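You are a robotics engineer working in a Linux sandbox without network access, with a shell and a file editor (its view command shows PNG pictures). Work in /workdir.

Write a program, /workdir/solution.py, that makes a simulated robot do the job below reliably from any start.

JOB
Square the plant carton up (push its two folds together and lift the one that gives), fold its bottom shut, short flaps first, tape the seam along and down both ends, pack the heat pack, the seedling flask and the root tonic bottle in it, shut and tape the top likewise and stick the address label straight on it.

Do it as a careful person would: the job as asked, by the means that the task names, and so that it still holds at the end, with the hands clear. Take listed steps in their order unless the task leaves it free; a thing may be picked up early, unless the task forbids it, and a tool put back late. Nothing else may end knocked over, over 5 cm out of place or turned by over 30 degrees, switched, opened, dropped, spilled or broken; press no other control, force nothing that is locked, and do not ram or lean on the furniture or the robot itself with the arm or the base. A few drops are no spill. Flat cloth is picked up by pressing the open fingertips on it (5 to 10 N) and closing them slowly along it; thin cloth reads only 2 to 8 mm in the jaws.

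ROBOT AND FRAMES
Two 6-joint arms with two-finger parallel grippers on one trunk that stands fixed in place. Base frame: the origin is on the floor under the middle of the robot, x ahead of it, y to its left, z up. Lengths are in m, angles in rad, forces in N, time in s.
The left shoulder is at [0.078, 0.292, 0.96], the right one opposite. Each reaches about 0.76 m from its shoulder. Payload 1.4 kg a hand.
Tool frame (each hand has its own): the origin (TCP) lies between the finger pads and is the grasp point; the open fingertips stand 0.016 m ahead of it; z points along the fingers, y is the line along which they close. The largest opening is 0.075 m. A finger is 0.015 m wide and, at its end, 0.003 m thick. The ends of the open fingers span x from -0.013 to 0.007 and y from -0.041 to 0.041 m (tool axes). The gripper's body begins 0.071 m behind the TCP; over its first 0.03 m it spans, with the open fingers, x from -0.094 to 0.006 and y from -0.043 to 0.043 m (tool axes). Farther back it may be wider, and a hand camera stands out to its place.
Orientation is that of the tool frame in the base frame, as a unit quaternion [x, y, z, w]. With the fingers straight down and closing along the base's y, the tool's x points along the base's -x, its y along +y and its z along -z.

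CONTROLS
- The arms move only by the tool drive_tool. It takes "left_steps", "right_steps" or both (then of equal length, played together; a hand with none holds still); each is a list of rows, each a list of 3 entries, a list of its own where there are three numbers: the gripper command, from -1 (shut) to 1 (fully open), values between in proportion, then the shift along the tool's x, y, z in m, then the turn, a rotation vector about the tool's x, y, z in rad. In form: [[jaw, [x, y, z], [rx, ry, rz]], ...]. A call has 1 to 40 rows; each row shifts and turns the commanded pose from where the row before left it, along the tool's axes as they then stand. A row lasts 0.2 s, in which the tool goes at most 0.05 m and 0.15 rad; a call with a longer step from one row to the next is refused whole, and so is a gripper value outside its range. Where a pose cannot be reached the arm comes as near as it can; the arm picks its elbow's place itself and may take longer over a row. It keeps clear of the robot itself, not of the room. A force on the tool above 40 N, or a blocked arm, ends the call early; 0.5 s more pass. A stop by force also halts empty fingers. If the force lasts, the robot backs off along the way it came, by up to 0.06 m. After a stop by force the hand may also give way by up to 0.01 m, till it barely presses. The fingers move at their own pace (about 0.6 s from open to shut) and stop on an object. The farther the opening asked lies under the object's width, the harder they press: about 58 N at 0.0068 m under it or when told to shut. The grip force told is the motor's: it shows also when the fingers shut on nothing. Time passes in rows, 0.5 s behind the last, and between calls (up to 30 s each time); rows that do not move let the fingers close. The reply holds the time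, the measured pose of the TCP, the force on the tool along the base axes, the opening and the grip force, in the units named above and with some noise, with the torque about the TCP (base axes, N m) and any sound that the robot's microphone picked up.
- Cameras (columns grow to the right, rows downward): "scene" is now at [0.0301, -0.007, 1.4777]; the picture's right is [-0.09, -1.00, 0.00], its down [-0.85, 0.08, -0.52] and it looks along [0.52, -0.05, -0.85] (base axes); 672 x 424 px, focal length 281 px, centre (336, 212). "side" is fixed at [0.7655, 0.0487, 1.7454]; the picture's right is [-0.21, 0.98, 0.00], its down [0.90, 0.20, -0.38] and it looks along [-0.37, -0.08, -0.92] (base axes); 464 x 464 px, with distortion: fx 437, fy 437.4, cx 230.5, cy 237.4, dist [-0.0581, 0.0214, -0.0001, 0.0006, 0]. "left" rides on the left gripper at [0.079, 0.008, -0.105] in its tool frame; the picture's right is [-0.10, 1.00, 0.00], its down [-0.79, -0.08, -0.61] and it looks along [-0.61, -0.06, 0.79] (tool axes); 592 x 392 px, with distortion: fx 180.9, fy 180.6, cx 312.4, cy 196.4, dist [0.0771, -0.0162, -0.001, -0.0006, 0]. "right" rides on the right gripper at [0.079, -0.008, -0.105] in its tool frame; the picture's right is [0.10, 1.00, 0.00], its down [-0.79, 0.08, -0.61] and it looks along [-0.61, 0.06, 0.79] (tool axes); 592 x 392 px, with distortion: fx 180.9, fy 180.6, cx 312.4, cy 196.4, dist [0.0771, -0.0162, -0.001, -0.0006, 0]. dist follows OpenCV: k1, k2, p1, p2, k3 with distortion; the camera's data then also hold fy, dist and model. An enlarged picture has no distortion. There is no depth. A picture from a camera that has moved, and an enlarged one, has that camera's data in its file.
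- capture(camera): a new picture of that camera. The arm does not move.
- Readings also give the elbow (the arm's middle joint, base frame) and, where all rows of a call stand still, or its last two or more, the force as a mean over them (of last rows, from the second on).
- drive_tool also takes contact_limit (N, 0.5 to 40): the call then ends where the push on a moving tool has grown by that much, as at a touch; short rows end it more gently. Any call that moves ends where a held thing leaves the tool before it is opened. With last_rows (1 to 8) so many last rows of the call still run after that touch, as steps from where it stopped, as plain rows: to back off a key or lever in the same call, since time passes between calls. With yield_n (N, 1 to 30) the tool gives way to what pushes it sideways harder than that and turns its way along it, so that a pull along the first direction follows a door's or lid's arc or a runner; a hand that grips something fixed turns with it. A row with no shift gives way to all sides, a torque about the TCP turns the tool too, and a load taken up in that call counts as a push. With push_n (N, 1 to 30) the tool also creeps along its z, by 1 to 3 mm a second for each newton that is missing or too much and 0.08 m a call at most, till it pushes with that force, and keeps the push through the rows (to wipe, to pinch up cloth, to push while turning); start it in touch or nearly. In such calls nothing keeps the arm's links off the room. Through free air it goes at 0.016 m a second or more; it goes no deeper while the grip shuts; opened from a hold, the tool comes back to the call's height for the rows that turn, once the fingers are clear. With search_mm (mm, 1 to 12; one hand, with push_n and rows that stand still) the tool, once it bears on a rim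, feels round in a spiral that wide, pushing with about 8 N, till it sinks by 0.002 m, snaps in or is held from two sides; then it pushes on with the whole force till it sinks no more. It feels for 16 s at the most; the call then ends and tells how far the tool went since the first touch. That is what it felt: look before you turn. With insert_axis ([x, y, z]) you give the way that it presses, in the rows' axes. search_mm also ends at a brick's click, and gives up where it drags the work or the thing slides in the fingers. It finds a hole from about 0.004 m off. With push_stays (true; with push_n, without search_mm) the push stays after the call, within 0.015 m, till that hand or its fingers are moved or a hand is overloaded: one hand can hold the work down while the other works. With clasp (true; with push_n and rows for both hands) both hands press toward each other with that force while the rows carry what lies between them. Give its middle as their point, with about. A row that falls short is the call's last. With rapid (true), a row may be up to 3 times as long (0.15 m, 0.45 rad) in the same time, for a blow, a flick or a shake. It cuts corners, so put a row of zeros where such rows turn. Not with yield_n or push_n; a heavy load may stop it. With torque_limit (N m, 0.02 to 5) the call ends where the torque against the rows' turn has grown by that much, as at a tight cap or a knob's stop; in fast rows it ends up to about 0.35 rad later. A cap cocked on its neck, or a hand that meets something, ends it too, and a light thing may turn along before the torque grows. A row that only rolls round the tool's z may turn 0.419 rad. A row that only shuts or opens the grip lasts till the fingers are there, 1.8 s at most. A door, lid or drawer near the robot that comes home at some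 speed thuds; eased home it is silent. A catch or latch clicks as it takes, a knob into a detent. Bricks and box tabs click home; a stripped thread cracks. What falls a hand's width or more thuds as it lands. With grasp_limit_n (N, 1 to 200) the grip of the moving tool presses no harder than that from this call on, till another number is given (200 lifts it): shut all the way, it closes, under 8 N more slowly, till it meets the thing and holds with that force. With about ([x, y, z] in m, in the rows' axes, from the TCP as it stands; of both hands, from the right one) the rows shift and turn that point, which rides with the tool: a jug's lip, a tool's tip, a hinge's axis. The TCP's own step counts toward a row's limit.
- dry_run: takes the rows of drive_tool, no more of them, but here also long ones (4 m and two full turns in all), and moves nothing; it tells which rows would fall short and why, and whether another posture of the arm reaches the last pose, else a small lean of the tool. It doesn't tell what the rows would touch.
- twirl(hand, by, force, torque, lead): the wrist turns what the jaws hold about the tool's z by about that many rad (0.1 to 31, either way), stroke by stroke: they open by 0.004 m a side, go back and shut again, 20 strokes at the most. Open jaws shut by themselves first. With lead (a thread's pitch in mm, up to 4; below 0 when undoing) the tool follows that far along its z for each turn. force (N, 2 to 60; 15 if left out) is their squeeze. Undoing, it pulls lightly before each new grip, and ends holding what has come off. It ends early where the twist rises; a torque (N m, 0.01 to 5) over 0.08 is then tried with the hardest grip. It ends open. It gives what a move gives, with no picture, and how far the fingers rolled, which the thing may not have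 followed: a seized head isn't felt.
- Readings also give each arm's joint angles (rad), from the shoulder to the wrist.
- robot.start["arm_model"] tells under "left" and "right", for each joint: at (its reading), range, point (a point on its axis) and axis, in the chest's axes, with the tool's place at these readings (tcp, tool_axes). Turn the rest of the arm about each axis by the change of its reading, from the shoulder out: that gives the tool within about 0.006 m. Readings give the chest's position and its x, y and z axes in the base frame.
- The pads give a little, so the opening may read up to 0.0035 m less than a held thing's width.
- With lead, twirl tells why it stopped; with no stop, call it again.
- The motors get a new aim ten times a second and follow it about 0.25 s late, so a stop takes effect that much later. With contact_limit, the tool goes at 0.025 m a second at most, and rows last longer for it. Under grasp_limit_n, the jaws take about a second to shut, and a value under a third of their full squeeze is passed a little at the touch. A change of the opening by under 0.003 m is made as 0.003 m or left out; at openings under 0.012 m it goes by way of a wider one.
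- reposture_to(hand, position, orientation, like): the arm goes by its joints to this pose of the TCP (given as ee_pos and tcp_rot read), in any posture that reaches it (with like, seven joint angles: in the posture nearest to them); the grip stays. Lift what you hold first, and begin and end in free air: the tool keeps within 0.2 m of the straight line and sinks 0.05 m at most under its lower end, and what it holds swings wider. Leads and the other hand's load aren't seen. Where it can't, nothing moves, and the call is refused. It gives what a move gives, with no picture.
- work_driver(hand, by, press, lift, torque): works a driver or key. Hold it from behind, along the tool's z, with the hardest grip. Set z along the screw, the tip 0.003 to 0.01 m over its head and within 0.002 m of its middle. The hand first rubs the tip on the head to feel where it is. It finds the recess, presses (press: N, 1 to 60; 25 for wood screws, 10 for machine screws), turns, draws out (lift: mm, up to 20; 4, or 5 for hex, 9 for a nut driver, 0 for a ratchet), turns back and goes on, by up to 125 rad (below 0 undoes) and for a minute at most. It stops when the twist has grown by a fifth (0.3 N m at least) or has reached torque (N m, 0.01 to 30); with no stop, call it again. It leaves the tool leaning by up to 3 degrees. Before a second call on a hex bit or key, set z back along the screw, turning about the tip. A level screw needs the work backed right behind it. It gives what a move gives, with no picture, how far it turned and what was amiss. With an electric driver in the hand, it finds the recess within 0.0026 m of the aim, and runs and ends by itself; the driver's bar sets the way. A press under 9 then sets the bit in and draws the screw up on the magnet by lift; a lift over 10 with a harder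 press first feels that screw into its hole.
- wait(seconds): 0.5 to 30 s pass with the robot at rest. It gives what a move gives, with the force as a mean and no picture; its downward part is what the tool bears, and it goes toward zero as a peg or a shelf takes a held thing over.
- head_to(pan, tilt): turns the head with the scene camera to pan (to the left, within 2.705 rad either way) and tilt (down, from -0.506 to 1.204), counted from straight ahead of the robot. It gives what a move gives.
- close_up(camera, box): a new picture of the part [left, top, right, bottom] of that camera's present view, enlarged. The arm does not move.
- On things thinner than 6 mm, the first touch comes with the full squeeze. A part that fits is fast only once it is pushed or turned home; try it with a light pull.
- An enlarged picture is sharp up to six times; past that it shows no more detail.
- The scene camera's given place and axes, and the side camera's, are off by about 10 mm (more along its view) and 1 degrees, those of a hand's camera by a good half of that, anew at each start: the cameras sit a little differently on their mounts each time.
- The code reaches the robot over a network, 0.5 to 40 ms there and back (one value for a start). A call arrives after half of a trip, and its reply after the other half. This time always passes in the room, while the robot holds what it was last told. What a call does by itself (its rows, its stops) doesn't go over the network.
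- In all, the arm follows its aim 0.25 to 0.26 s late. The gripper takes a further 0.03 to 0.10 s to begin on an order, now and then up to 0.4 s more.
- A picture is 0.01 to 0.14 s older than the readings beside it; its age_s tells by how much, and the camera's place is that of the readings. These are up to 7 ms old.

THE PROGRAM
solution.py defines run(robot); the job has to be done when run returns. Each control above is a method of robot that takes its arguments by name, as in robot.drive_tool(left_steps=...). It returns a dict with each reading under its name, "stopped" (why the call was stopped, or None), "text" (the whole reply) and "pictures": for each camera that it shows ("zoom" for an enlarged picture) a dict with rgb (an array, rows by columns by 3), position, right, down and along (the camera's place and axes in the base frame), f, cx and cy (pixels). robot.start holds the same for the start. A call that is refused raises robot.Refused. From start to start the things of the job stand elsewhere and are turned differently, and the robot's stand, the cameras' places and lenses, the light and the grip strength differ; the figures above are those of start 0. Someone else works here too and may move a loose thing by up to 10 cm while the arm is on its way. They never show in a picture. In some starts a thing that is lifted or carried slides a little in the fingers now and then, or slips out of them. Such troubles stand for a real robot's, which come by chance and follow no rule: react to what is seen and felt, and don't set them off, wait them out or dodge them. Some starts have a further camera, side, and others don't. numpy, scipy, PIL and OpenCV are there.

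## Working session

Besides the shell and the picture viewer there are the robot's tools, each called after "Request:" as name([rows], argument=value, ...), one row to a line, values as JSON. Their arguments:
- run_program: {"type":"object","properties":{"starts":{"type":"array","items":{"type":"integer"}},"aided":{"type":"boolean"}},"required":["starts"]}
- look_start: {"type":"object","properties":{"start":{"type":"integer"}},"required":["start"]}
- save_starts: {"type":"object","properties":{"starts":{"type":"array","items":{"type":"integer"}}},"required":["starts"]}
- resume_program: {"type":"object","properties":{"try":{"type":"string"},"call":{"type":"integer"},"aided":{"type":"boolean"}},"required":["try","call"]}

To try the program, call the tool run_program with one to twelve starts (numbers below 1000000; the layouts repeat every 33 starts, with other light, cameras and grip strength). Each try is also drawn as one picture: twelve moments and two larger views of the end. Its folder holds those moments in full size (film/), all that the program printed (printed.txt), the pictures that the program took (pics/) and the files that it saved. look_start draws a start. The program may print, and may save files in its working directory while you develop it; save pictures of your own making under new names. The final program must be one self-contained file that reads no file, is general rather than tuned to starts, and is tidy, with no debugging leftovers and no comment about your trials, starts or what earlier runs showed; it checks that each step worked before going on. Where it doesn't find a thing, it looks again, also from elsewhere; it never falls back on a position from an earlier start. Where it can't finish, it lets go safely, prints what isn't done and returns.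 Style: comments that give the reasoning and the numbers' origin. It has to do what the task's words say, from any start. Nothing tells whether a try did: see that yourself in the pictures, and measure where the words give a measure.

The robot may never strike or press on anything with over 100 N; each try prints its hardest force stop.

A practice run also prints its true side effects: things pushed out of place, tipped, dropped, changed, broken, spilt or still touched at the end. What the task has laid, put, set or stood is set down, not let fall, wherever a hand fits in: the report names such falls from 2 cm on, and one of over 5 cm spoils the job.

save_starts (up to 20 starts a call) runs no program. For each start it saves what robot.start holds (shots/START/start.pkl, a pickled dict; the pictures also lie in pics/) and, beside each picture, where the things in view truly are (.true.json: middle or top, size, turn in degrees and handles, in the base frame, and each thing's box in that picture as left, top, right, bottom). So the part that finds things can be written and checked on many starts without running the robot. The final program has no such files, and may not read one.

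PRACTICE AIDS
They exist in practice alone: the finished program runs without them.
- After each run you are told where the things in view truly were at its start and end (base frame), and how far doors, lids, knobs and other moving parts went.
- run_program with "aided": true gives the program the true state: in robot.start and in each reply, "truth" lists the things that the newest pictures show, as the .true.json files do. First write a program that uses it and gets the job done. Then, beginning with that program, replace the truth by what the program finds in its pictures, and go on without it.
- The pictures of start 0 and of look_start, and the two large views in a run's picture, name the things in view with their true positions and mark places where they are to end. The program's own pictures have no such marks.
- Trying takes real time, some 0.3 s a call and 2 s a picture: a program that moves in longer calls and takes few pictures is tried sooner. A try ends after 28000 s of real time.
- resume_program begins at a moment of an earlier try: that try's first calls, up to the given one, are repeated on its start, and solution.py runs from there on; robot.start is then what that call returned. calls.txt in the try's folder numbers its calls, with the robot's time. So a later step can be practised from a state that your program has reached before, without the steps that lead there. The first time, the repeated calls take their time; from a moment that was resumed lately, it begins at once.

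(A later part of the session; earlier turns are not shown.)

Request:
run_program(starts=[144,145,146,147,148,151,153,155,156,157], aided=true)

```text
start 144: the program ran to its end; ended at 100 s after 80 calls; force stops 0; side effects: none; picture: runs/112_start144/film.png
truly, at the start (base frame, m): plant carton middle [0.47, 0.02, 0.742], turned -82.0 degrees; heat pack middle [0.687, 0.204, 0.751], turned 0.0 degrees; plant carton inside top [0.421, 0.013, 0.818], turned -82.0 degrees; seedling flask middle [0.551, 0.207, 0.779], turned 179.0 degrees; root tonic bottle middle [0.665, 0.104, 0.781], turned -103.0 degrees; address label middle [0.44, -0.321, 0.815], turned -109.0 degrees; plant carton back bottom flap middle [0.398, -0.142, 0.751], turned to 0.0 degrees (shut 90.0, open 0.0); plant carton front bottom flap middle [0.377, 0.007, 0.742], turned to 0.0 degrees (shut 90.0, open 0.0); plant carton left bottom flap middle [0.376, 0.042, 0.748], turned to 0.0 degrees (shut 90.0, open 0.0); plant carton back wall middle [0.491, -0.129, 0.751], turned to 178.0 degrees (shut 90.0, open 0.0); plant carton left wall middle [0.466, 0.054, 0.748], turned to 2.0 degrees (shut 90.0, open 0.0); label feeder middle [0.464, -0.33, 0.777], turned -109.0 degrees; plant carton back top flap middle [0.584, -0.116, 0.751], turned to 0.0 degrees (shut 90.0, open 0.0); plant carton front top flap middle [0.563, 0.032, 0.742], turned to 0.0 degrees (shut 90.0, open 0.0); plant carton left top flap middle [0.555, 0.067, 0.748], turned to 0.0 degrees (shut 90.0, open 0.0); green tape gun middle [0.573, 0.32, 0.769], turned 0.0 degrees
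truly, at the end (base frame, m): heat pack middle [0.687, 0.204, 0.751], turned 0.0 degrees; plant carton inside top [0.421, 0.013, 0.818], turned -82.0 degrees; seedling flask middle [0.551, 0.207, 0.779], turned 179.0 degrees; root tonic bottle middle [0.665, 0.104, 0.781], turned -103.0 degrees; address label middle [0.44, -0.321, 0.815], turned -109.0 degrees; label feeder middle [0.464, -0.33, 0.777], turned -109.0 degrees; pot deck middle [0.568, -0.645, 0.754], turned -2.0 degrees
truly, parts that move: plant carton back bottom flap turns from 90 (shut) to 0 (open) degrees: 0 at the start, 0 to 0 on the way, 0 at the end; plant carton front bottom flap turns from 90 (shut) to 0 (open) degrees: 0 at the start, 0 to 0 on the way, 0 at the end; plant carton left bottom flap turns from 90 (shut) to 0 (open) degrees: 0 at the start, 0 to 0 on the way, 0 at the end; plant carton back wall turns from 90 (shut) to 0 (open) degrees: 178 at the start, 178 to 178 on the way, 178 at the end; plant carton left wall turns from 90 (shut) to 0 (open) degrees: 2 at the start, 2 to 2 on the way, 2 at the end; plant carton back top flap turns from 90 (shut) to 0 (open) degrees: 0 at the start, 0 to 0 on the way, 0 at the end; plant carton front top flap turns from 90 (shut) to 0 (open) degrees: 0 at the start, 0 to 0 on the way, 0 at the end; plant carton left top flap turns from 90 (shut) to 0 (open) degrees: 0 at the start, 0 to 0 on the way, 0 at the end
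EXC <run_path>.Mishap: the label is not to be seen

start 145: the program ran to its end; ended at 88 s after 66 calls; force stops 0; side effects: none; picture: runs/112_start145/film.png
truly, at the start (base frame, m): plant carton middle [0.489, 0.051, 0.742], turned -90.0 degrees; heat pack middle [0.659, 0.208, 0.751], turned -18.0 degrees; plant carton inside top [0.439, 0.051, 0.818], turned -90.0 degrees; seedling flask middle [0.41, 0.212, 0.779], turned -101.0 degrees; root tonic bottle middle [0.545, 0.219, 0.781], turned -82.0 degrees; address label middle [0.452, -0.314, 0.815], turned -116.0 degrees; plant carton back bottom flap middle [0.395, -0.099, 0.751], turned to 0.0 degrees (shut 90.0, open 0.0); plant carton front bottom flap middle [0.395, 0.051, 0.742], turned to 0.0 degrees (shut 90.0, open 0.0); plant carton left bottom flap middle [0.399, 0.086, 0.748], turned to 0.0 degrees (shut 90.0, open 0.0); plant carton back wall middle [0.489, -0.099, 0.751], turned to 178.0 degrees (shut 90.0, open 0.0); plant carton left wall middle [0.489, 0.086, 0.748], turned to 2.0 degrees (shut 90.0, open 0.0); label feeder middle [0.476, -0.326, 0.777], turned -116.0 degrees; plant carton back top flap middle [0.582, -0.099, 0.751], turned to 0.0 degrees (shut 90.0, open 0.0)
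truly, at the end (base frame, m): plant carton middle [0.489, 0.051, 0.742], turned -90.0 degrees; heat pack middle [0.659, 0.208, 0.751], turned -18.0 degrees; plant carton inside top [0.439, 0.051, 0.818], turned -90.0 degrees; seedling flask middle [0.41, 0.212, 0.779], turned -101.0 degrees; root tonic bottle middle [0.545, 0.219, 0.781], turned -82.0 degrees; address label middle [0.452, -0.314, 0.815], turned -116.0 degrees; label feeder middle [0.476, -0.326, 0.777], turned -116.0 degrees; pot deck middle [0.568, -0.645, 0.754], turned -2.0 degrees
truly, parts that move: plant carton back bottom flap turns from 90 (shut) to 0 (open) degrees: 0 at the start, 0 to 0 on the way, 0 at the end; plant carton front bottom flap turns from 90 (shut) to 0 (open) degrees: 0 at the start, 0 to 0 on the way, 0 at the end; plant carton left bottom flap turns from 90 (shut) to 0 (open) degrees: 0 at the start, 0 to 0 on the way, 0 at the end; plant carton back wall turns from 90 (shut) to 0 (open) degrees: 178 at the start, 178 to 178 on the way, 178 at the end; plant carton left wall turns from 90 (shut) to 0 (open) degrees: 2 at the start, 2 to 2 on the way, 2 at the end; plant carton back top flap turns from 90 (shut) to 0 (open) degrees: 0 at the start, 0 to 0 on the way, 0 at the end; plant carton left top flap turns from 90 (shut) to 0 (open) degrees: 0 at the start, 0 to 0 on the way, 0 at the end; plant carton front top flap turns from 90 (shut) to 0 (open) degrees: 0 at the start, 0 to 0 on the way, 0 at the end
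EXC <run_path>.Mishap: the flask is not to be seen

start 146: the program ran to its end; ended at 1410 s after 883 calls; force stops 0; side effects: none; picture: runs/112_start146/film.png
truly, at the start (base frame, m): heat pack middle [0.667, 0.394, 0.751], turned -163.0 degrees; plant carton inside top [0.419, 0.204, 0.818], turned -88.0 degrees; seedling flask middle [0.381, 0.397, 0.779], turned 99.0 degrees; root tonic bottle middle [0.457, 0.39, 0.781], turned 67.0 degrees; address label middle [0.653, -0.191, 0.815], turned -94.0 degrees; plant carton back bottom flap middle [0.379, 0.053, 0.751], turned to 0.0 degrees (shut 90.0, open 0.0); plant carton back wall middle [0.473, 0.056, 0.751], turned to 178.0 degrees (shut 90.0, open 0.0); plant carton front bottom flap middle [0.375, 0.203, 0.742], turned to 0.0 degrees (shut 90.0, open 0.0); plant carton left bottom flap middle [0.377, 0.238, 0.748], turned to 0.0 degrees (shut 90.0, open 0.0); plant carton back top flap middle [0.567, 0.058, 0.751], turned to 0.0 degrees (shut 90.0, open 0.0); plant carton left wall middle [0.467, 0.24, 0.748], turned to 2.0 degrees (shut 90.0, open 0.0); plant carton front top flap middle [0.562, 0.208, 0.742], turned to 0.0 degrees (shut 90.0, open 0.0); plant carton left top flap middle [0.557, 0.243, 0.748], turned to 0.0 degrees (shut 90.0, open 0.0)
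truly, at the end (base frame, m): plant carton middle [0.512, -0.037, 0.797], turned -148.0 degrees; heat pack middle [0.413, 0.02, 0.758], turned 34.0 degrees; seedling flask middle [0.498, 0.005, 0.783], turned -100.0 degrees; root tonic bottle middle [0.459, 0.072, 0.784], turned -73.0 degrees; address label middle [0.456, 0.061, 0.855], turned -59.0 degrees; level float middle [0.458, -0.713, 0.789], turned -90.0 degrees; parts block middle [0.458, -0.67, 0.748], turned -90.0 degrees; level tube middle [0.458, -0.762, 0.78], turned -90.0 degrees; green tape gun middle [0.553, 0.524, 0.769], turned 1.0 degrees; pot deck middle [0.568, -0.445, 0.754], turned -2.0 degrees
truly, parts that move: plant carton back bottom flap turns from 90 (shut) to 0 (open) degrees: 0 at the start, -21.5 to 90.3 on the way, 90 at the end; plant carton back wall turns from 90 (shut) to 0 (open) degrees: 178 at the start, 45 to 178 on the way, 87.7 at the end; plant carton front bottom flap turns from 90 (shut) to 0 (open) degrees: 0 at the start, -1.5 to 90.3 on the way, 90 at the end; plant carton left bottom flap turns from 90 (shut) to 0 (open) degrees: 0 at the start, 0 to 149.4 on the way, 89.7 at the end; plant carton back top flap turns from 90 (shut) to 0 (open) degrees: 0 at the start, -0.9 to 90.4 on the way, 90.4 at the end; plant carton left wall turns from 90 (shut) to 0 (open) degrees: 2 at the start, 2 to 135 on the way, 92.3 at the end; plant carton front top flap turns from 90 (shut) to 0 (open) degrees: 0 at the start, -1.3 to 90.4 on the way, 90.3 at the end; plant carton left top flap turns from 90 (shut) to 0 (open) degrees: 0 at the start, 0 to 154.2 on the way, 92.2 at the end

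start 147: the program ran to its end; ended at 1296 s after 843 calls; force stops 0; side effects: mo tonic was dropped, not set down; picture: runs/112_start147/film.png
truly, at the start (base frame, m): heat pack middle [0.628, 0.305, 0.751], turned -3.0 degrees; plant carton inside top [0.476, 0.12, 0.818], turned -90.0 degrees; seedling flask middle [0.382, 0.297, 0.779], turned 171.0 degrees; root tonic bottle middle [0.531, 0.261, 0.781], turned -18.0 degrees; address label middle [0.563, -0.26, 0.815], turned -90.0 degrees; plant carton back bottom flap middle [0.432, -0.03, 0.751], turned to 0.0 degrees (shut 90.0, open 0.0); plant carton left bottom flap middle [0.436, 0.155, 0.748], turned to 0.0 degrees (shut 90.0, open 0.0); plant carton front bottom flap middle [0.432, 0.12, 0.742], turned to 0.0 degrees (shut 90.0, open 0.0); plant carton left wall middle [0.526, 0.155, 0.748], turned to 2.0 degrees (shut 90.0, open 0.0); plant carton back wall middle [0.526, -0.03, 0.751], turned to 178.0 degrees (shut 90.0, open 0.0); green tape gun middle [0.557, 0.429, 0.769], turned 2.0 degrees; plant carton left top flap middle [0.616, 0.155, 0.748], turned to 0.0 degrees (shut 90.0, open 0.0); plant carton back top flap middle [0.62, -0.03, 0.751], turned to 0.0 degrees (shut 90.0, open 0.0); plant carton front top flap middle [0.62, 0.12, 0.742], turned to 0.0 degrees (shut 90.0, open 0.0); label feeder middle [0.589, -0.26, 0.777], turned -90.0 degrees
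truly, at the end (base frame, m): plant carton middle [0.509, -0.02, 0.797], turned -141.0 degrees; heat pack middle [0.41, 0.029, 0.758], turned -142.0 degrees; seedling flask middle [0.488, 0.017, 0.783], turned -40.0 degrees; root tonic bottle middle [0.306, 0.546, 0.759], turned -157.0 degrees; address label middle [0.445, 0.072, 0.855], turned -51.0 degrees; parts block middle [0.458, -0.77, 0.748], turned -90.0 degrees; level float middle [0.458, -0.813, 0.789], turned -90.0 degrees; pot deck middle [0.568, -0.545, 0.754], turned -2.0 degrees; green tape gun middle [0.568, 0.427, 0.769], turned 2.0 degrees; level tube middle [0.458, -0.862, 0.78], turned -90.0 degrees
truly, parts that move: plant carton back bottom flap turns from 90 (shut) to 0 (open) degrees: 0 at the start, -19.3 to 90.4 on the way, 90 at the end; plant carton left bottom flap turns from 90 (shut) to 0 (open) degrees: 0 at the start, 0 to 156.5 on the way, 89.7 at the end; plant carton front bottom flap turns from 90 (shut) to 0 (open) degrees: 0 at the start, -0.3 to 90.4 on the way, 90 at the end; plant carton left wall turns from 90 (shut) to 0 (open) degrees: 2 at the start, 2 to 135 on the way, 92 at the end; plant carton back wall turns from 90 (shut) to 0 (open) degrees: 178 at the start, 45 to 178 on the way, 88 at the end; plant carton left top flap turns from 90 (shut) to 0 (open) degrees: 0 at the start, -0.5 to 156.8 on the way, 92.3 at the end; plant carton back top flap turns from 90 (shut) to 0 (open) degrees: 0 at the start, -1 to 90.4 on the way, 90.4 at the end; plant carton front top flap turns from 90 (shut) to 0 (open) degrees: 0 at the start, -1.7 to 90.5 on the way, 90.4 at the end

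start 148: the program ran to its end; ended at 95 s after 80 calls; force stops 0; side effects: none; picture: runs/112_start148/film.png
truly, at the start (base frame, m): heat pack middle [0.571, 0.357, 0.751], turned -161.0 degrees; plant carton inside top [0.358, 0.151, 0.818], turned -95.0 degrees; seedling flask middle [0.329, 0.319, 0.779], turned -82.0 degrees; root tonic bottle middle [0.602, 0.172, 0.781], turned -155.0 degrees; address label middle [0.463, -0.21, 0.815], turned -90.0 degrees; plant carton left bottom flap middle [0.321, 0.19, 0.748], turned to 0.0 degrees (shut 90.0, open 0.0); plant carton left wall middle [0.41, 0.182, 0.748], turned to 2.0 degrees (shut 90.0, open 0.0); plant carton front bottom flap middle [0.314, 0.155, 0.742], turned to 0.0 degrees (shut 90.0, open 0.0); plant carton left top flap middle [0.5, 0.174, 0.748], turned to 0.0 degrees (shut 90.0, open 0.0); pot deck middle [0.468, -0.495, 0.754], turned -2.0 degrees; plant carton front top flap middle [0.501, 0.139, 0.742], turned to 0.0 degrees (shut 90.0, open 0.0); label feeder middle [0.489, -0.21, 0.777], turned -90.0 degrees; plant carton back bottom flap middle [0.301, 0.006, 0.751], turned to 0.0 degrees (shut 90.0, open 0.0); green tape gun middle [0.457, 0.479, 0.769], turned 2.0 degrees; plant carton back wall middle [0.395, -0.002, 0.751], turned to 178.0 degrees (shut 90.0, open 0.0); plant carton right bottom flap middle [0.302, -0.03, 0.744], turned to -0.0 degrees (shut 90.0, open 0.0)
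truly, at the end (base frame, m): heat pack middle [0.571, 0.357, 0.751], turned -161.0 degrees; plant carton inside top [0.358, 0.151, 0.818], turned -95.0 degrees; seedling flask middle [0.329, 0.319, 0.779], turned -82.0 degrees; root tonic bottle middle [0.602, 0.172, 0.781], turned -155.0 degrees; address label middle [0.463, -0.21, 0.815], turned -90.0 degrees; parts block middle [0.358, -0.72, 0.748], turned -90.0 degrees; level float middle [0.358, -0.763, 0.789], turned -90.0 degrees; green tape gun middle [0.457, 0.479, 0.769], turned 2.0 degrees; pot deck middle [0.468, -0.495, 0.754], turned -2.0 degrees; level tube middle [0.358, -0.812, 0.78], turned -90.0 degrees; watering trough middle [0.538, -0.74, 0.771], turned -90.0 degrees; plant carton left bottom flap middle [0.321, 0.19, 0.748], turned to 0.0 degrees (shut 90.0, open 0.0)
truly, parts that move: plant carton left bottom flap turns from 90 (shut) to 0 (open) degrees: 0 at the start, 0 to 0 on the way, 0 at the end; plant carton left wall turns from 90 (shut) to 0 (open) degrees: 2 at the start, 2 to 2 on the way, 2 at the end; plant carton front bottom flap turns from 90 (shut) to 0 (open) degrees: 0 at the start, 0 to 0 on the way, 0 at the end; plant carton left top flap turns from 90 (shut) to 0 (open) degrees: 0 at the start, 0 to 0 on the way, 0 at the end; plant carton front top flap turns from 90 (shut) to 0 (open) degrees: 0 at the start, 0 to 0 on the way, 0 at the end; plant carton back bottom flap turns from 90 (shut) to 0 (open) degrees: 0 at the start, 0 to 0 on the way, 0 at the end; plant carton back wall turns from 90 (shut) to 0 (open) degrees: 178 at the start, 178 to 178 on the way, 178 at the end; plant carton right bottom flap turns from 90 (shut) to 0 (open) degrees: -0 at the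 start, -0 to -0 on the way, -0 at the end
EXC <run_path>.Mishap: the label is not to be seen

start 151: the program ran to its end; ended at 96 s after 79 calls; force stops 0; side effects: none; picture: runs/112_start151/film.png
truly, at the start (base frame, m): plant carton middle [0.465, 0.071, 0.742], turned -64.0 degrees; heat pack middle [0.67, 0.244, 0.751], turned 172.0 degrees; plant carton inside top [0.42, 0.05, 0.818], turned -64.0 degrees; seedling flask middle [0.406, 0.246, 0.779], turned -122.0 degrees; root tonic bottle middle [0.659, 0.073, 0.781], turned 149.0 degrees; address label middle [0.57, -0.317, 0.815], turned -108.0 degrees; plant carton back bottom flap middle [0.445, -0.105, 0.751], turned to 0.0 degrees (shut 90.0, open 0.0); plant carton front bottom flap middle [0.38, 0.031, 0.742], turned to 0.0 degrees (shut 90.0, open 0.0); plant carton left bottom flap middle [0.369, 0.064, 0.748], turned to 0.0 degrees (shut 90.0, open 0.0); plant carton back wall middle [0.53, -0.064, 0.751], turned to 178.0 degrees (shut 90.0, open 0.0); plant carton left wall middle [0.45, 0.103, 0.748], turned to 2.0 degrees (shut 90.0, open 0.0); green tape gun middle [0.486, 0.378, 0.769], turned -1.0 degrees; plant carton back top flap middle [0.614, -0.024, 0.751], turned to 0.0 degrees (shut 90.0, open 0.0); label feeder middle [0.595, -0.325, 0.777], turned -108.0 degrees; plant carton front top flap middle [0.55, 0.111, 0.742], turned to 0.0 degrees (shut 90.0, open 0.0); plant carton left top flap middle [0.531, 0.141, 0.748], turned to 0.0 degrees (shut 90.0, open 0.0)
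truly, at the end (base frame, m): plant carton middle [0.465, 0.071, 0.742], turned -64.0 degrees; heat pack middle [0.67, 0.244, 0.751], turned 172.0 degrees; plant carton inside top [0.42, 0.05, 0.818], turned -64.0 degrees; seedling flask middle [0.406, 0.246, 0.779], turned -122.0 degrees; root tonic bottle middle [0.659, 0.073, 0.781], turned 149.0 degrees; address label middle [0.57, -0.317, 0.815], turned -108.0 degrees; pot deck middle [0.518, -0.595, 0.754], turned -2.0 degrees; green tape gun middle [0.486, 0.378, 0.769], turned -1.0 degrees; parts block middle [0.408, -0.82, 0.748], turned -90.0 degrees; level float middle [0.408, -0.863, 0.789], turned -90.0 degrees
truly, parts that move: plant carton back bottom flap turns from 90 (shut) to 0 (open) degrees: 0 at the start, 0 to 0 on the way, 0 at the end; plant carton front bottom flap turns from 90 (shut) to 0 (open) degrees: 0 at the start, 0 to 0 on the way, 0 at the end; plant carton left bottom flap turns from 90 (shut) to 0 (open) degrees: 0 at the start, 0 to 0 on the way, 0 at the end; plant carton back wall turns from 90 (shut) to 0 (open) degrees: 178 at the start, 178 to 178 on the way, 178 at the end; plant carton left wall turns from 90 (shut) to 0 (open) degrees: 2 at the start, 2 to 2 on the way, 2 at the end; plant carton back top flap turns from 90 (shut) to 0 (open) degrees: 0 at the start, 0 to 0 on the way, 0 at the end; plant carton front top flap turns from 90 (shut) to 0 (open) degrees: 0 at the start, 0 to 0 on the way, 0 at the end; plant carton left top flap turns from 90 (shut) to 0 (open) degrees: 0 at the start, 0 to 0 on the way, 0 at the end
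EXC <run_path>.Mishap: the label is not to be seen

start 153: the program ran to its end; ended at 97 s after 79 calls; force stops 0; side effects: none; picture: runs/112_start153/film.png
truly, at the start (base frame, m): heat pack middle [0.561, 0.28, 0.751], turned 15.0 degrees; plant carton inside top [0.377, 0.105, 0.818], turned -93.0 degrees; seedling flask middle [0.337, 0.271, 0.779], turned -28.0 degrees; root tonic bottle middle [0.646, 0.189, 0.781], turned 62.0 degrees; address label middle [0.425, -0.255, 0.815], turned -82.0 degrees; plant carton back bottom flap middle [0.326, -0.043, 0.751], turned to 0.0 degrees (shut 90.0, open 0.0); plant carton left bottom flap middle [0.338, 0.142, 0.748], turned to 0.0 degrees (shut 90.0, open 0.0); plant carton back wall middle [0.419, -0.047, 0.751], turned to 178.0 degrees (shut 90.0, open 0.0); plant carton front bottom flap middle [0.333, 0.107, 0.742], turned to 0.0 degrees (shut 90.0, open 0.0); plant carton left wall middle [0.428, 0.138, 0.748], turned to 2.0 degrees (shut 90.0, open 0.0); plant carton back top flap middle [0.513, -0.051, 0.751], turned to 0.0 degrees (shut 90.0, open 0.0); label feeder middle [0.451, -0.251, 0.777], turned -82.0 degrees; plant carton left top flap middle [0.518, 0.134, 0.748], turned to 0.0 degrees (shut 90.0, open 0.0); green tape gun middle [0.5, 0.416, 0.769], turned -5.0 degrees; plant carton front top flap middle [0.52, 0.098, 0.742], turned to 0.0 degrees (shut 90.0, open 0.0)
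truly, at the end (base frame, m): heat pack middle [0.561, 0.28, 0.751], turned 15.0 degrees; plant carton inside top [0.377, 0.105, 0.818], turned -93.0 degrees; seedling flask middle [0.337, 0.271, 0.779], turned -28.0 degrees; root tonic bottle middle [0.646, 0.189, 0.781], turned 62.0 degrees; address label middle [0.425, -0.255, 0.815], turned -82.0 degrees; pot deck middle [0.468, -0.545, 0.754], turned -2.0 degrees; parts block middle [0.358, -0.77, 0.748], turned -90.0 degrees; level float middle [0.358, -0.813, 0.789], turned -90.0 degrees; green tape gun middle [0.5, 0.416, 0.769], turned -5.0 degrees; level tube middle [0.358, -0.862, 0.78], turned -90.0 degrees; label feeder middle [0.451, -0.251, 0.777], turned -82.0 degrees; folded green t-shirt middle [0.605, 0.711, 0.769], turned -89.0 degrees; watering trough middle [0.538, -0.79, 0.771], turned -90.0 degrees
truly, parts that move: plant carton back bottom flap turns from 90 (shut) to 0 (open) degrees: 0 at the start, 0 to 0 on the way, 0 at the end; plant carton left bottom flap turns from 90 (shut) to 0 (open) degrees: 0 at the start, 0 to 0 on the way, 0 at the end; plant carton back wall turns from 90 (shut) to 0 (open) degrees: 178 at the start, 178 to 178 on the way, 178 at the end; plant carton front bottom flap turns from 90 (shut) to 0 (open) degrees: 0 at the start, 0 to 0 on the way, 0 at the end; plant carton left wall turns from 90 (shut) to 0 (open) degrees: 2 at the start, 2 to 2 on the way, 2 at the end; plant carton back top flap turns from 90 (shut) to 0 (open) degrees: 0 at the start, 0 to 0 on the way, 0 at the end; plant carton left top flap turns from 90 (shut) to 0 (open) degrees: 0 at the start, 0 to 0 on the way, 0 at the end; plant carton front top flap turns from 90 (shut) to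 0 (open) degrees: 0 at the start, 0 to 0 on the way, 0 at the end
EXC <run_path>.Mishap: the label is not to be seen

start 155: the program ran to its end; ended at 948 s after 627 calls; force stops 0; side effects: none; picture: runs/112_start155/film.png
truly, at the start (base frame, m): heat pack middle [0.562, 0.251, 0.751], turned 17.0 degrees; plant carton inside top [0.438, 0.061, 0.818], turned -85.0 degrees; seedling flask middle [0.372, 0.216, 0.779], turned -14.0 degrees; root tonic bottle middle [0.669, 0.003, 0.781], turned 116.0 degrees; address label middle [0.629, -0.327, 0.815], turned -76.0 degrees; plant carton left bottom flap middle [0.394, 0.092, 0.748], turned to 0.0 degrees (shut 90.0, open 0.0); plant carton front bottom flap middle [0.394, 0.057, 0.742], turned to 0.0 degrees (shut 90.0, open 0.0); plant carton back bottom flap middle [0.407, -0.092, 0.751], turned to 0.0 degrees (shut 90.0, open 0.0); plant carton left wall middle [0.484, 0.1, 0.748], turned to 2.0 degrees (shut 90.0, open 0.0); plant carton back wall middle [0.5, -0.084, 0.751], turned to 178.0 degrees (shut 90.0, open 0.0); plant carton left top flap middle [0.574, 0.108, 0.748], turned to 0.0 degrees (shut 90.0, open 0.0); plant carton front top flap middle [0.581, 0.073, 0.742], turned to 0.0 degrees (shut 90.0, open 0.0); green tape gun middle [0.541, 0.371, 0.769], turned 1.0 degrees; plant carton back top flap middle [0.594, -0.076, 0.751], turned to 0.0 degrees (shut 90.0, open 0.0)
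truly, at the end (base frame, m): plant carton middle [0.547, 0.12, 0.797], turned 29.0 degrees; heat pack middle [0.564, 0.392, 0.751], turned 10.0 degrees; plant carton inside top [0.584, 0.053, 0.748], turned 29.0 degrees; seedling flask middle [0.342, 0.393, 0.779], turned 6.0 degrees; root tonic bottle middle [0.469, 0.333, 0.781], turned 145.0 degrees; address label middle [0.629, -0.327, 0.815], turned -76.0 degrees; plant carton left top flap middle [0.484, -0.002, 0.887], turned to 1.5 degrees (shut 90.0, open 0.0); plant carton front top flap middle [0.547, 0.12, 0.891], turned to -0.4 degrees (shut 90.0, open 0.0); plant carton left wall middle [0.483, -0.002, 0.797], turned to 92.4 degrees (shut 90.0, open 0.0); plant carton back top flap middle [0.615, -0.017, 0.891], turned to 0.5 degrees (shut 90.0, open 0.0); plant carton left bottom flap middle [0.517, 0.015, 0.746], turned to 89.9 degrees (shut 90.0, open 0.0); plant carton back wall middle [0.615, -0.018, 0.797], turned to 87.6 degrees (shut 90.0, open 0.0); plant carton right top flap middle [0.661, 0.096, 0.881], turned to 32.7 degrees (shut 90.0, open 0.0); plant carton front bottom flap middle [0.565, 0.087, 0.742], turned to 90.1 degrees (shut 90.0, open 0.0); plant carton back bottom flap middle [0.597, 0.016, 0.742], turned to 90.2 degrees (shut 90.0, open 0.0); plant carton right wall middle [0.679, 0.105, 0.797], turned to 92.4 degrees (shut 90.0, open 0.0)
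truly, parts that move: plant carton left bottom flap turns from 90 (shut) to 0 (open) degrees: 0 at the start, 0 to 152.5 on the way, 89.9 at the end; plant carton front bottom flap turns from 90 (shut) to 0 (open) degrees: 0 at the start, -1.1 to 90.3 on the way, 90.1 at the end; plant carton back bottom flap turns from 90 (shut) to 0 (open) degrees: 0 at the start, -24.4 to 90.3 on the way, 90.2 at the end; plant carton left wall turns from 90 (shut) to 0 (open) degrees: 2 at the start, 2 to 135 on the way, 92.4 at the end; plant carton back wall turns from 90 (shut) to 0 (open) degrees: 178 at the start, 45 to 178 on the way, 87.6 at the end; plant carton left top flap turns from 90 (shut) to 0 (open) degrees: 0 at the start, -4.7 to 2.6 on the way, 1.5 at the end; plant carton front top flap turns from 90 (shut) to 0 (open) degrees: 0 at the start, -2.3 to 1.6 on the way, -0.4 at the end; plant carton back top flap turns from 90 (shut) to 0 (open) degrees: 0 at the start, 0 to 1.7 on the way, 0.5 at the end
EXC <run_path>.Mishap: the carton has been moved

start 156: the program ran to its end; ended at 1340 s after 848 calls; force stops 0; side effects: none; picture: runs/112_start156/film.png
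truly, at the start (base frame, m): heat pack middle [0.432, 0.24, 0.751], turned 87.0 degrees; plant carton inside top [0.426, 0.07, 0.818], turned -90.0 degrees; seedling flask middle [0.645, 0.077, 0.779], turned -20.0 degrees; root tonic bottle middle [0.366, 0.274, 0.781], turned 168.0 degrees; address label middle [0.513, -0.31, 0.815], turned -90.0 degrees; plant carton back bottom flap middle [0.382, -0.08, 0.751], turned to 0.0 degrees (shut 90.0, open 0.0); plant carton front bottom flap middle [0.382, 0.07, 0.742], turned to 0.0 degrees (shut 90.0, open 0.0); plant carton left bottom flap middle [0.386, 0.105, 0.748], turned to 0.0 degrees (shut 90.0, open 0.0); plant carton back wall middle [0.476, -0.08, 0.751], turned to 178.0 degrees (shut 90.0, open 0.0); plant carton left wall middle [0.476, 0.105, 0.748], turned to 2.0 degrees (shut 90.0, open 0.0); green tape gun middle [0.507, 0.379, 0.769], turned 2.0 degrees; plant carton left top flap middle [0.566, 0.105, 0.748], turned to 0.0 degrees (shut 90.0, open 0.0); plant carton back top flap middle [0.57, -0.08, 0.751], turned to 0.0 degrees (shut 90.0, open 0.0); plant carton front top flap middle [0.57, 0.07, 0.742], turned to 0.0 degrees (shut 90.0, open 0.0); label feeder middle [0.539, -0.31, 0.777], turned -90.0 degrees
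truly, at the end (base frame, m): plant carton middle [0.5, -0.031, 0.797], turned -149.0 degrees; heat pack middle [0.4, 0.02, 0.758], turned 31.0 degrees; plant carton inside top [0.46, 0.035, 0.748], turned -149.0 degrees; seedling flask middle [0.481, 0.005, 0.783], turned 143.0 degrees; root tonic bottle middle [0.452, 0.073, 0.784], turned 131.0 degrees; address label middle [0.445, 0.069, 0.855], turned -60.0 degrees; pot deck middle [0.518, -0.595, 0.754], turned -2.0 degrees; green tape gun middle [0.522, 0.373, 0.769], turned 2.0 degrees; parts block middle [0.408, -0.82, 0.748], turned -90.0 degrees; level float middle [0.408, -0.863, 0.789], turned -90.0 degrees; label feeder middle [0.539, -0.31, 0.777], turned -90.0 degrees
truly, parts that move: plant carton back bottom flap turns from 90 (shut) to 0 (open) degrees: 0 at the start, -21.9 to 90.4 on the way, 90 at the end; plant carton front bottom flap turns from 90 (shut) to 0 (open) degrees: 0 at the start, -1.2 to 90.4 on the way, 90 at the end; plant carton left bottom flap turns from 90 (shut) to 0 (open) degrees: 0 at the start, 0 to 156.7 on the way, 89.7 at the end; plant carton back wall turns from 90 (shut) to 0 (open) degrees: 178 at the start, 45 to 178 on the way, 87.7 at the end; plant carton left wall turns from 90 (shut) to 0 (open) degrees: 2 at the start, 2 to 135 on the way, 92.3 at the end; plant carton left top flap turns from 90 (shut) to 0 (open) degrees: 0 at the start, -1.5 to 156.3 on the way, 91.8 at the end; plant carton back top flap turns from 90 (shut) to 0 (open) degrees: 0 at the start, -1.5 to 90.4 on the way, 90.3 at the end; plant carton front top flap turns from 90 (shut) to 0 (open) degrees: 0 at the start, -1.9 to 90.4 on the way, 90.3 at the end

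start 157: the program ran to its end; ended at 98 s after 81 calls; force stops 0; side effects: none; picture: runs/112_start157/film.png
truly, at the start (base frame, m): heat pack middle [0.469, 0.209, 0.751], turned 2.0 degrees; plant carton inside top [0.374, -0.005, 0.818], turned -99.0 degrees; seedling flask middle [0.316, 0.219, 0.779], turned 47.0 degrees; root tonic bottle middle [0.596, 0.102, 0.781], turned 114.0 degrees; address label middle [0.391, -0.371, 0.815], turned -112.0 degrees; plant carton back bottom flap middle [0.307, -0.146, 0.751], turned to 0.0 degrees (shut 90.0, open 0.0); plant carton back wall middle [0.399, -0.161, 0.751], turned to 178.0 degrees (shut 90.0, open 0.0); plant carton front bottom flap middle [0.331, 0.002, 0.742], turned to 0.0 degrees (shut 90.0, open 0.0); plant carton left bottom flap middle [0.34, 0.036, 0.748], turned to 0.0 degrees (shut 90.0, open 0.0); plant carton left wall middle [0.429, 0.022, 0.748], turned to 2.0 degrees (shut 90.0, open 0.0); plant carton back top flap middle [0.492, -0.176, 0.751], turned to 0.0 degrees (shut 90.0, open 0.0); plant carton front top flap middle [0.516, -0.028, 0.742], turned to 0.0 degrees (shut 90.0, open 0.0); plant carton left top flap middle [0.518, 0.007, 0.748], turned to 0.0 degrees (shut 90.0, open 0.0); label feeder middle [0.415, -0.381, 0.777], turned -112.0 degrees; green tape gun middle [0.534, 0.327, 0.769], turned 1.0 degrees
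truly, at the end (base frame, m): heat pack middle [0.469, 0.209, 0.751], turned 2.0 degrees; plant carton inside top [0.374, -0.005, 0.818], turned -99.0 degrees; seedling flask middle [0.316, 0.219, 0.779], turned 47.0 degrees; root tonic bottle middle [0.596, 0.102, 0.781], turned 114.0 degrees; address label middle [0.391, -0.371, 0.815], turned -112.0 degrees; label feeder middle [0.415, -0.381, 0.777], turned -112.0 degrees; pot deck middle [0.468, -0.645, 0.754], turned -2.0 degrees; folded green t-shirt middle [0.605, 0.611, 0.769], turned -89.0 degrees; parts block middle [0.358, -0.87, 0.748], turned -90.0 degrees; folded green t-shirt middle [0.613, 0.602, 0.749], turned -91.0 degrees; green tape gun middle [0.534, 0.327, 0.769], turned 1.0 degrees
truly, parts that move: plant carton back bottom flap turns from 90 (shut) to 0 (open) degrees: 0 at the start, 0 to 0 on the way, 0 at the end; plant carton back wall turns from 90 (shut) to 0 (open) degrees: 178 at the start, 178 to 178 on the way, 178 at the end; plant carton front bottom flap turns from 90 (shut) to 0 (open) degrees: 0 at the start, 0 to 0 on the way, 0 at the end; plant carton left bottom flap turns from 90 (shut) to 0 (open) degrees: 0 at the start, 0 to 0 on the way, 0 at the end; plant carton left wall turns from 90 (shut) to 0 (open) degrees: 2 at the start, 2 to 2 on the way, 2 at the end; plant carton back top flap turns from 90 (shut) to 0 (open) degrees: 0 at the start, 0 to 0 on the way, 0 at the end; plant carton front top flap turns from 90 (shut) to 0 (open) degrees: 0 at the start, 0 to 0 on the way, 0 at the end; plant carton left top flap turns from 90 (shut) to 0 (open) degrees: 0 at the start, 0 to 0 on the way, 0 at the end
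EXC <run_path>.Mishap: the label is not to be seen
```

```bash
cd /workdir; cat src/g_look.py | sed -n 36,127p; for s in 144 145 151; do grep -a "search\|see " runs/112_start$s/log.txt | cut -c1-130 | head -22; echo; done
```

```text
    def set_table(self, edge, bench):
        """The leaflet's foot stands 0.42 m behind the table's edge, and it leans back by 36 degrees.

        The bench's own work lies from 0.165 m behind that edge and 0.08 m to the left of the table on.
        """
        self.table_edge, self.bench_edge = edge, bench
        self.things["shirts"] = Thing(pose((edge + 0.365, bench + 0.33, TABLE + 0.02)), (0.2, 0.25, 0.02))
        self.things["leaflet"] = Thing(pose((edge + 0.415, bench - 0.46, TABLE), rot(EY, rad(36))) @ pose((0.002, 0, 0.165)),
                                       (0.002, 0.26, 0.165))

    def look_near(self, name, T, reach, camera="scene"):
        """The thing's likeliest place within reach of T, and the share of its outline that shows there."""
        if camera == "scene":
            view = self.eyes.close(np.vstack([corners(pose(T[:3, 3]), (STRAY, STRAY)), shape_of(name, T).rim()[:, :3]]))
        else:
            view = self.eyes.look(camera)
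        return find_thing(view, name, np.repeat(T[:2, 3], 2) + reach * vec(-1, 1, -1, 1))

    def see_thing(self, name, camera="scene"):
        """Look for it near where it was. Returns how far it has moved, or None if it is not to be seen."""
        old = self.places[name]
        T, share = self.look_near(name, old, STRAY, camera)
        moved = apart(old, T)[0]
        note("see", name, camera, T[:2, 3], math.degrees(yaw_of(T)), "share %.2f moved %.4f" % (share, moved))
        if share < (SEEN if moved < 0.02 else FOUND[name]):
            return None
        if name == "heat pack" and T[:3, 0] @ old[:3, 0] < 0:
            T = T @ pose(R=rot(UP, math.pi))
        self.put(name, T)
        return moved

    def search(self, name):
        """Look for it all over the table: from the head, with a closer look at each find, and failing that from each hand."""
        x0, x1, finds = self.table_edge - 0.15 * (name == "gun"), self.table_edge + 0.44, []
        for y in (-0.25, 0.1, 0.45):
            view = self.eyes.close(corners(flat_pose((x0 + x1) / 2, y, 0), ((x1 - x0) / 2 + 0.03, 0.26), 0.0, 0.08), margin=0)
            T, share = find_thing(view, name, (x0, x1, y - 0.21, y + 0.21))
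            finds.append(self.look_near(name, T, 0.03) if share > 0.45 else (T, share))
        for arm, y in ((self.rig.left, 0.35), (self.rig.left, 0.1), (self.rig.right, -0.2)):
            if max(share for _, share in finds) > FOUND[name] + 0.07:
                break
            self.travel(arm, pose((0.48, y, 1.08), pointing(0, rad(55), math.pi)))
            finds.append(find_thing(self.eyes.look(arm.hand), name, (x0, x1, y - 0.25, y + 0.25)))
            self.park(arm)
        T, share = max(finds, key=lambda find: find[1])
        note("search", name, T[:2, 3], [round(share, 2) for _, share in finds])
        if share < FOUND[name]:
            raise Mishap("the %s is not to be seen" % name)
        self.put(name, T)

    def survey(self):
        """A thing that does not show now is hidden, and is taken to be where it was last seen.

        The head sees the bench too much from the side; what lies there is left to the hand's camera.
        """
        for name, T in list(self.places.items()):
            if T[1, 3] < self.bench_edge:
                self.see_thing(name)

    def see_from_afar(self, name, arm):
        """For a thing that does not show from near, as in the hand's own shadow."""
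        if name != "gun" and self.see_thing(name) is not None:
            return
        self.travel(arm, lean_in(arm, shifted(arm.aim, 0.1 * UP)))
        if self.see_thing(name, arm.hand) is None:
            self.park(arm)
            if self.see_thing(name) is None:
                self.search(name)

    def reach_for(self, name, arm, plan):
        """Bring the hand near the thing and look from there. plan() gives the pose to look from and the pose to grip in.

        Returns the latter, corrected by what was seen.
        """
        for _ in range(5):
            near, T = plan()
            before = self.places[name]
            self.travel(arm, near)
            arm.settle(0.003, 2)
            if self.see_thing(name, arm.hand) is None:
                self.see_from_afar(name, arm)
            if self.things[name].is_round:
                self.put(name, pose(self.places[name][:3, 3], before[:3, :3]))
            d, a = apart(before, self.places[name])
            if d < 0.012 and a < rad(8):
                if apart(arm.aim, near)[0] > 0.01:
                    self.travel(arm, near)
                return self.places[name] @ inv(before) @ T
            if d > 0.03:
                raise Mishap("the %s has been moved" % name)
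        raise Mishap("the %s is not to be seen from the hand" % name)
[51] search heat pack [0.6902 0.2035] [np.float64(0.42), np.float64(0.92), np.float64(0.39)]
[57] search flask [0.5531 0.2062] [np.float64(0.52), np.float64(0.95), np.float64(0.28)]
[61] search bottle [0.666  0.1029] [np.float64(0.27), np.float64(0.91), np.float64(0.34)]
[66] search gun [0.482  0.3011] [np.float64(0.0), np.float64(0.87), np.float64(0.85)]
[80] search label [0.7306 0.0111] [np.float64(0.0), np.float64(0.66), np.float64(0.4), np.float64(0.32), np.float64(0.48), np.floa
    self.search(name)
  File "solution.py", line 1356, in search

[51] search heat pack [0.6549 0.2085] [np.float64(0.4), np.float64(0.8), np.float64(0.38)]
[66] search flask [0.4059 0.2117] [np.float64(0.57), np.float64(0.78), np.float64(0.22), np.float64(0.68), np.float64(0.57), np.fl
    self.search(name)
  File "solution.py", line 1356, in search

[52] search heat pack [0.6701 0.2459] [np.float64(0.0), np.float64(0.91), np.float64(0.91)]
[58] search flask [0.4059 0.2471] [np.float64(0.62), np.float64(1.0), np.float64(1.0)]
[62] search bottle [0.6573 0.0754] [np.float64(0.34), np.float64(0.82), np.float64(0.39)]
[66] search gun [0.3925 0.361 ] [np.float64(0.0), np.float64(0.34), np.float64(0.85)]
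[79] search label [ 0.5724 -0.3155] [np.float64(0.0), np.float64(0.41), np.float64(0.37), np.float64(0.57), np.float64(0.53), np.f
    self.search(name)
  File "solution.py", line 1356, in search
```

```bash
cd /workdir; cat src/f_things.py; ls runs/112_start151/v_*
```

```text
# ------------------------------------------------------------ the other things
# Each is known by a few parts of one colour, given in its own frame; sizes and colours were measured in
# enlarged pictures. The gun's frame lies in its handle: x toward the roller, y toward the side of the roll.

HALF = {"heat pack": (0.045, 0.025, 0.011), "flask": (0.0265, 0.0265, 0.0395), "bottle": (0.019, 0.019, 0.041),
        "label": (0.057, 0.038, 0.0005)}
ITEMS = ("flask", "bottle", "heat pack")
ROLL = vec(0.130, 0.027, 0)
FRAME_Z = {"gun": TABLE + 0.029, "label": TABLE + 0.075, **{name: TABLE + HALF[name][2] for name in ITEMS}}
FEEDER = Thing(pose((0.026, 0, -0.0375)), (0.059, 0.06, 0.0375))        # in the label's frame, whose -x end overhangs


def disc(middle, radius, half_height):
    return Thing(pose(middle), (radius, radius, half_height), True)


# (colour, shape, whether its outline is sharp enough to measure by)
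PARTS = {"heat pack": [("orange", Thing(pose(), HALF["heat pack"]), True)],
         "flask": [("pale", disc((0, 0, 0.0395), 0.0255, 0.0), True)],
         "bottle": [("dark", disc((0, 0, 0.0345), 0.0115, 0.0065), True), ("brown", disc((0, 0, 0.0125), 0.019, 0.0045), True)],
         "gun": [("green", Thing(pose((0.003, 0, 0)), (0.0635, 0.0103, 0.0165)), True),
                 ("green", disc(ROLL + 0.025 * UP, 0.037, 0.0), True), ("tape", disc(ROLL, 0.054, 0.025), False)],
         "label": [("white", Thing(pose(), HALF["label"]), True), ("dark", FEEDER, False)]}
YAWS = {"heat pack": np.arange(0, 180, 7.5), "flask": [0], "bottle": [0], "gun": np.arange(-75, 76, 3), "label": np.arange(-75, 76, 5)}


def shape_of(name, T):
    """A box or cylinder round the whole thing."""
    if name == "gun":
        return Thing(T @ pose((0.0945, 0.018, 0)), (0.154, 0.063, 0.029))
    return Thing(T, HALF[name], name in ("flask", "bottle"))


def ramp(value, off, on):
    return np.clip((value - off) / (on - off), 0, 1)


def colour_maps(view, grid):
    """How well each pixel fits each colour, with the work top, as seen at these points, for a grey of value 1."""
    rgb = blur(view.rgb.astype(np.float32), 0.7) + 1
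    seen = view.sample(rgb, grid).reshape(-1, 3)
    seen = seen[seen.min(1) > 0.72 * seen.max(1) + 0.5]
    if len(seen) < 30:
        seen = rgb.reshape(-1, 3)
    rgb = rgb / np.median(seen[seen[:, 1] >= 0.55 * np.percentile(seen[:, 1], 70)], 0)
    h, s, v = cv2.split(cv2.cvtColor(rgb, cv2.COLOR_RGB2HSV))
    return {"orange": ramp(h, 29.5, 26.5) * ramp(s, 0.5, 0.7) * ramp(v, 0.35, 0.5),
            "white": ramp(rgb.min(2), 0.95, 1.35),
            "pale": np.log(np.clip(rgb.min(2), 0.7, 2.5)) * 2,
            "dark": ramp(v, 0.8, 0.55) * ramp(s * v, 0.16, 0.08),
            "brown": ramp(h, 34, 27) * ramp(s * v, 0.07, 0.14) * ramp(v, 0.95, 0.7),
            "green": ramp(np.abs(h - 140), 45, 25) * ramp(s, 0.1, 0.22),
            "tape": ramp(np.abs(h - 29), 12, 7) * ramp(s, 0.5, 0.6)}


def likely_places(view, maps, name, region, yaws, count, cell=0.003, rim=0.009):
    """Places (x, y, turn) at which the parts show their colours and the rims round them do not, the best first."""
    n = math.ceil((max(np.linalg.norm(part.T[:2, 3]) + np.linalg.norm(part.half) for _, part, _ in PARTS[name]) + rim) / cell)
    kernel = plan_grid(-n * cell, (n + 0.5) * cell, -n * cell, (n + 0.5) * cell, 0.0, cell)
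    grid = plan_grid(*(np.asarray(region) + n * cell * vec(-1, 1, -1, 1)), FRAME_Z[name], cell)
    sight = grid.mean((0, 1)) - view.T[:3, 3]
    scores = np.zeros((len(yaws), len(grid) - 2 * n, grid.shape[1] - 2 * n), np.float32)
    for colour, part, _ in PARTS[name]:
        plan = view.sample(maps[colour], grid + part.T[2, 3] * UP)
        slant = vec(-1, 0, 1)[:, None, None, None] * sight * part.half[2] / abs(sight[2])     # its sides show too
        for score, yaw in zip(scores, yaws):
            p = np.abs((kernel + slant) @ rot(UP, yaw) - part.T[:3, 3])[..., :2]
            out = (np.linalg.norm(p, axis=3) - part.half[0] if part.is_round else (p - part.half[:2]).max(3)).min(0)
            inside = np.clip(0.5 - out / cell, 0, 1)
            ring = np.clip(0.5 - (out - rim) / cell, 0, 1) - inside
            score += cv2.filter2D(plan, -1, inside / inside.sum() - ring / ring.sum())[n:-n, n:-n]
    best, score, grid, places = scores.argmax(0), scores.max(0), grid[n:-n, n:-n, :2], []
    for _ in range(count):
        at = np.unravel_index(np.argmax(score), score.shape)
        places.append(vec(*grid[at], yaws[best[at]]))
        score[np.linalg.norm(grid - grid[at], axis=2) < 0.012] = -9
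    return places


def silhouette(view, T, part):
    """Points along the outline that this convex part shows, with their tangents and inward directions."""
    if part.is_round:
        points = [(math.cos(a), math.sin(a), z) for a in np.arange(20) * math.pi / 10 for z in (-1, 1)]
    else:
        points = [(a, b, z) for a in (-1, 1) for b in (-1, 1) for z in (-1, 1)]
    points = apply(part.T, np.array(points) * part.half)
    ring = points[cv2.convexHull(view.project(apply(T, points)).astype(np.float32), returnPoints=False).ravel()]
    return along_edges([(a, b, unit(part.T[:3, 3] - (a + b) / 2)) for a, b in zip(ring, np.roll(ring, 1, 0))
                        if np.linalg.norm(a - b) > 0.002], 0.003)


def fit_parts(view, maps, parts, placed, spread):
    """Adjust x, with this spread, until the parts at placed(x) fit the picture.

    Returns the pose and the share of the outline that the picture bears out.
    """
    x = np.zeros(len(spread))
    for reach in (0.006, 0.003, 0.0015):
        T, seen = placed(x), []
        scale = view.f[0] / np.linalg.norm(T[:3, 3] - view.T[:3, 3])
        for colour, part, sharp in parts:
            if sharp:
                points, tangents, inward = silhouette(view, T, part)
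                ok, found, normal = find_edges(view, blur(maps[colour], 0.7), apply(T, points), tangents @ T[:3, :3].T,
                                               inward @ T[:3, :3].T, max(1.5, reach * scale), 0.2)
                seen.append((points, found, normal, ok))
        points, found, normal, ok = map(np.concatenate, zip(*seen))
        x = robust_fit(lambda x: np.sum((view.project(apply(placed(x), points)) - found) * normal, 1)[ok],
                       x, spread, scale=max(0.5, reach * scale / 3))
    return placed(x), ok.mean()


def find_thing(view, name, region, yaws=None):
    """The pose of this thing within the region (x from, to, y from, to), and the share of its outline seen."""
    maps, fits = colour_maps(view, plan_grid(*(np.asarray(region) + vec(-1, 1, -1, 1) * 0.03), TABLE, 0.005)), []
    for place in likely_places(view, maps, name, region, np.radians(YAWS[name] if yaws is None else yaws), 3):
        fits.append(fit_parts(view, maps, PARTS[name], lambda x: flat_pose(*(place + x), FRAME_Z[name]), (0.01, 0.01, 0.15)))
    return max(fits, key=lambda fit: fit[1] + 0.1 * (fit is fits[0]))


def find_table(view):
    """The x of the work top's front edge, where the dark floor ends, and the y at which the wooden bench adjoins it."""
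    rgb, grid = np.log(blur(view.rgb.astype(np.float32), 0.7) + 2), plan_grid(0.20, 0.46, -0.5, 0.25, TABLE, 0.004)
    light = view.sample(rgb[..., 2], grid)
    edge = grid[1 + np.argmax(np.median(light[2:] - light[:-2], 1)), 0, 0]
    grid = plan_grid(edge - 0.08, edge + 0.6, 0.25, 0.72, TABLE, 0.004)
    wood = view.sample(rgb[..., 0] - rgb[..., 2], grid)
    return edge, grid[0, 3 + np.argmax(np.median(wood[:, 6:] - wood[:, :-6], 0)), 1]
runs/112_start151/v_048_heat.pkl
runs/112_start151/v_054_flas.pkl
runs/112_start151/v_059_bott.pkl
runs/112_start151/v_062_bott.pkl
runs/112_start151/v_063_gun.pkl
runs/112_start151/v_064_gun.pkl
runs/112_start151/v_068_labe.pkl
runs/112_start151/v_069_labe.pkl
runs/112_start151/v_070_labe.pkl
runs/112_start151/v_072_labe.pkl
runs/112_start151/v_075_labe.pkl
runs/112_start151/v_078_labe.pkl
```

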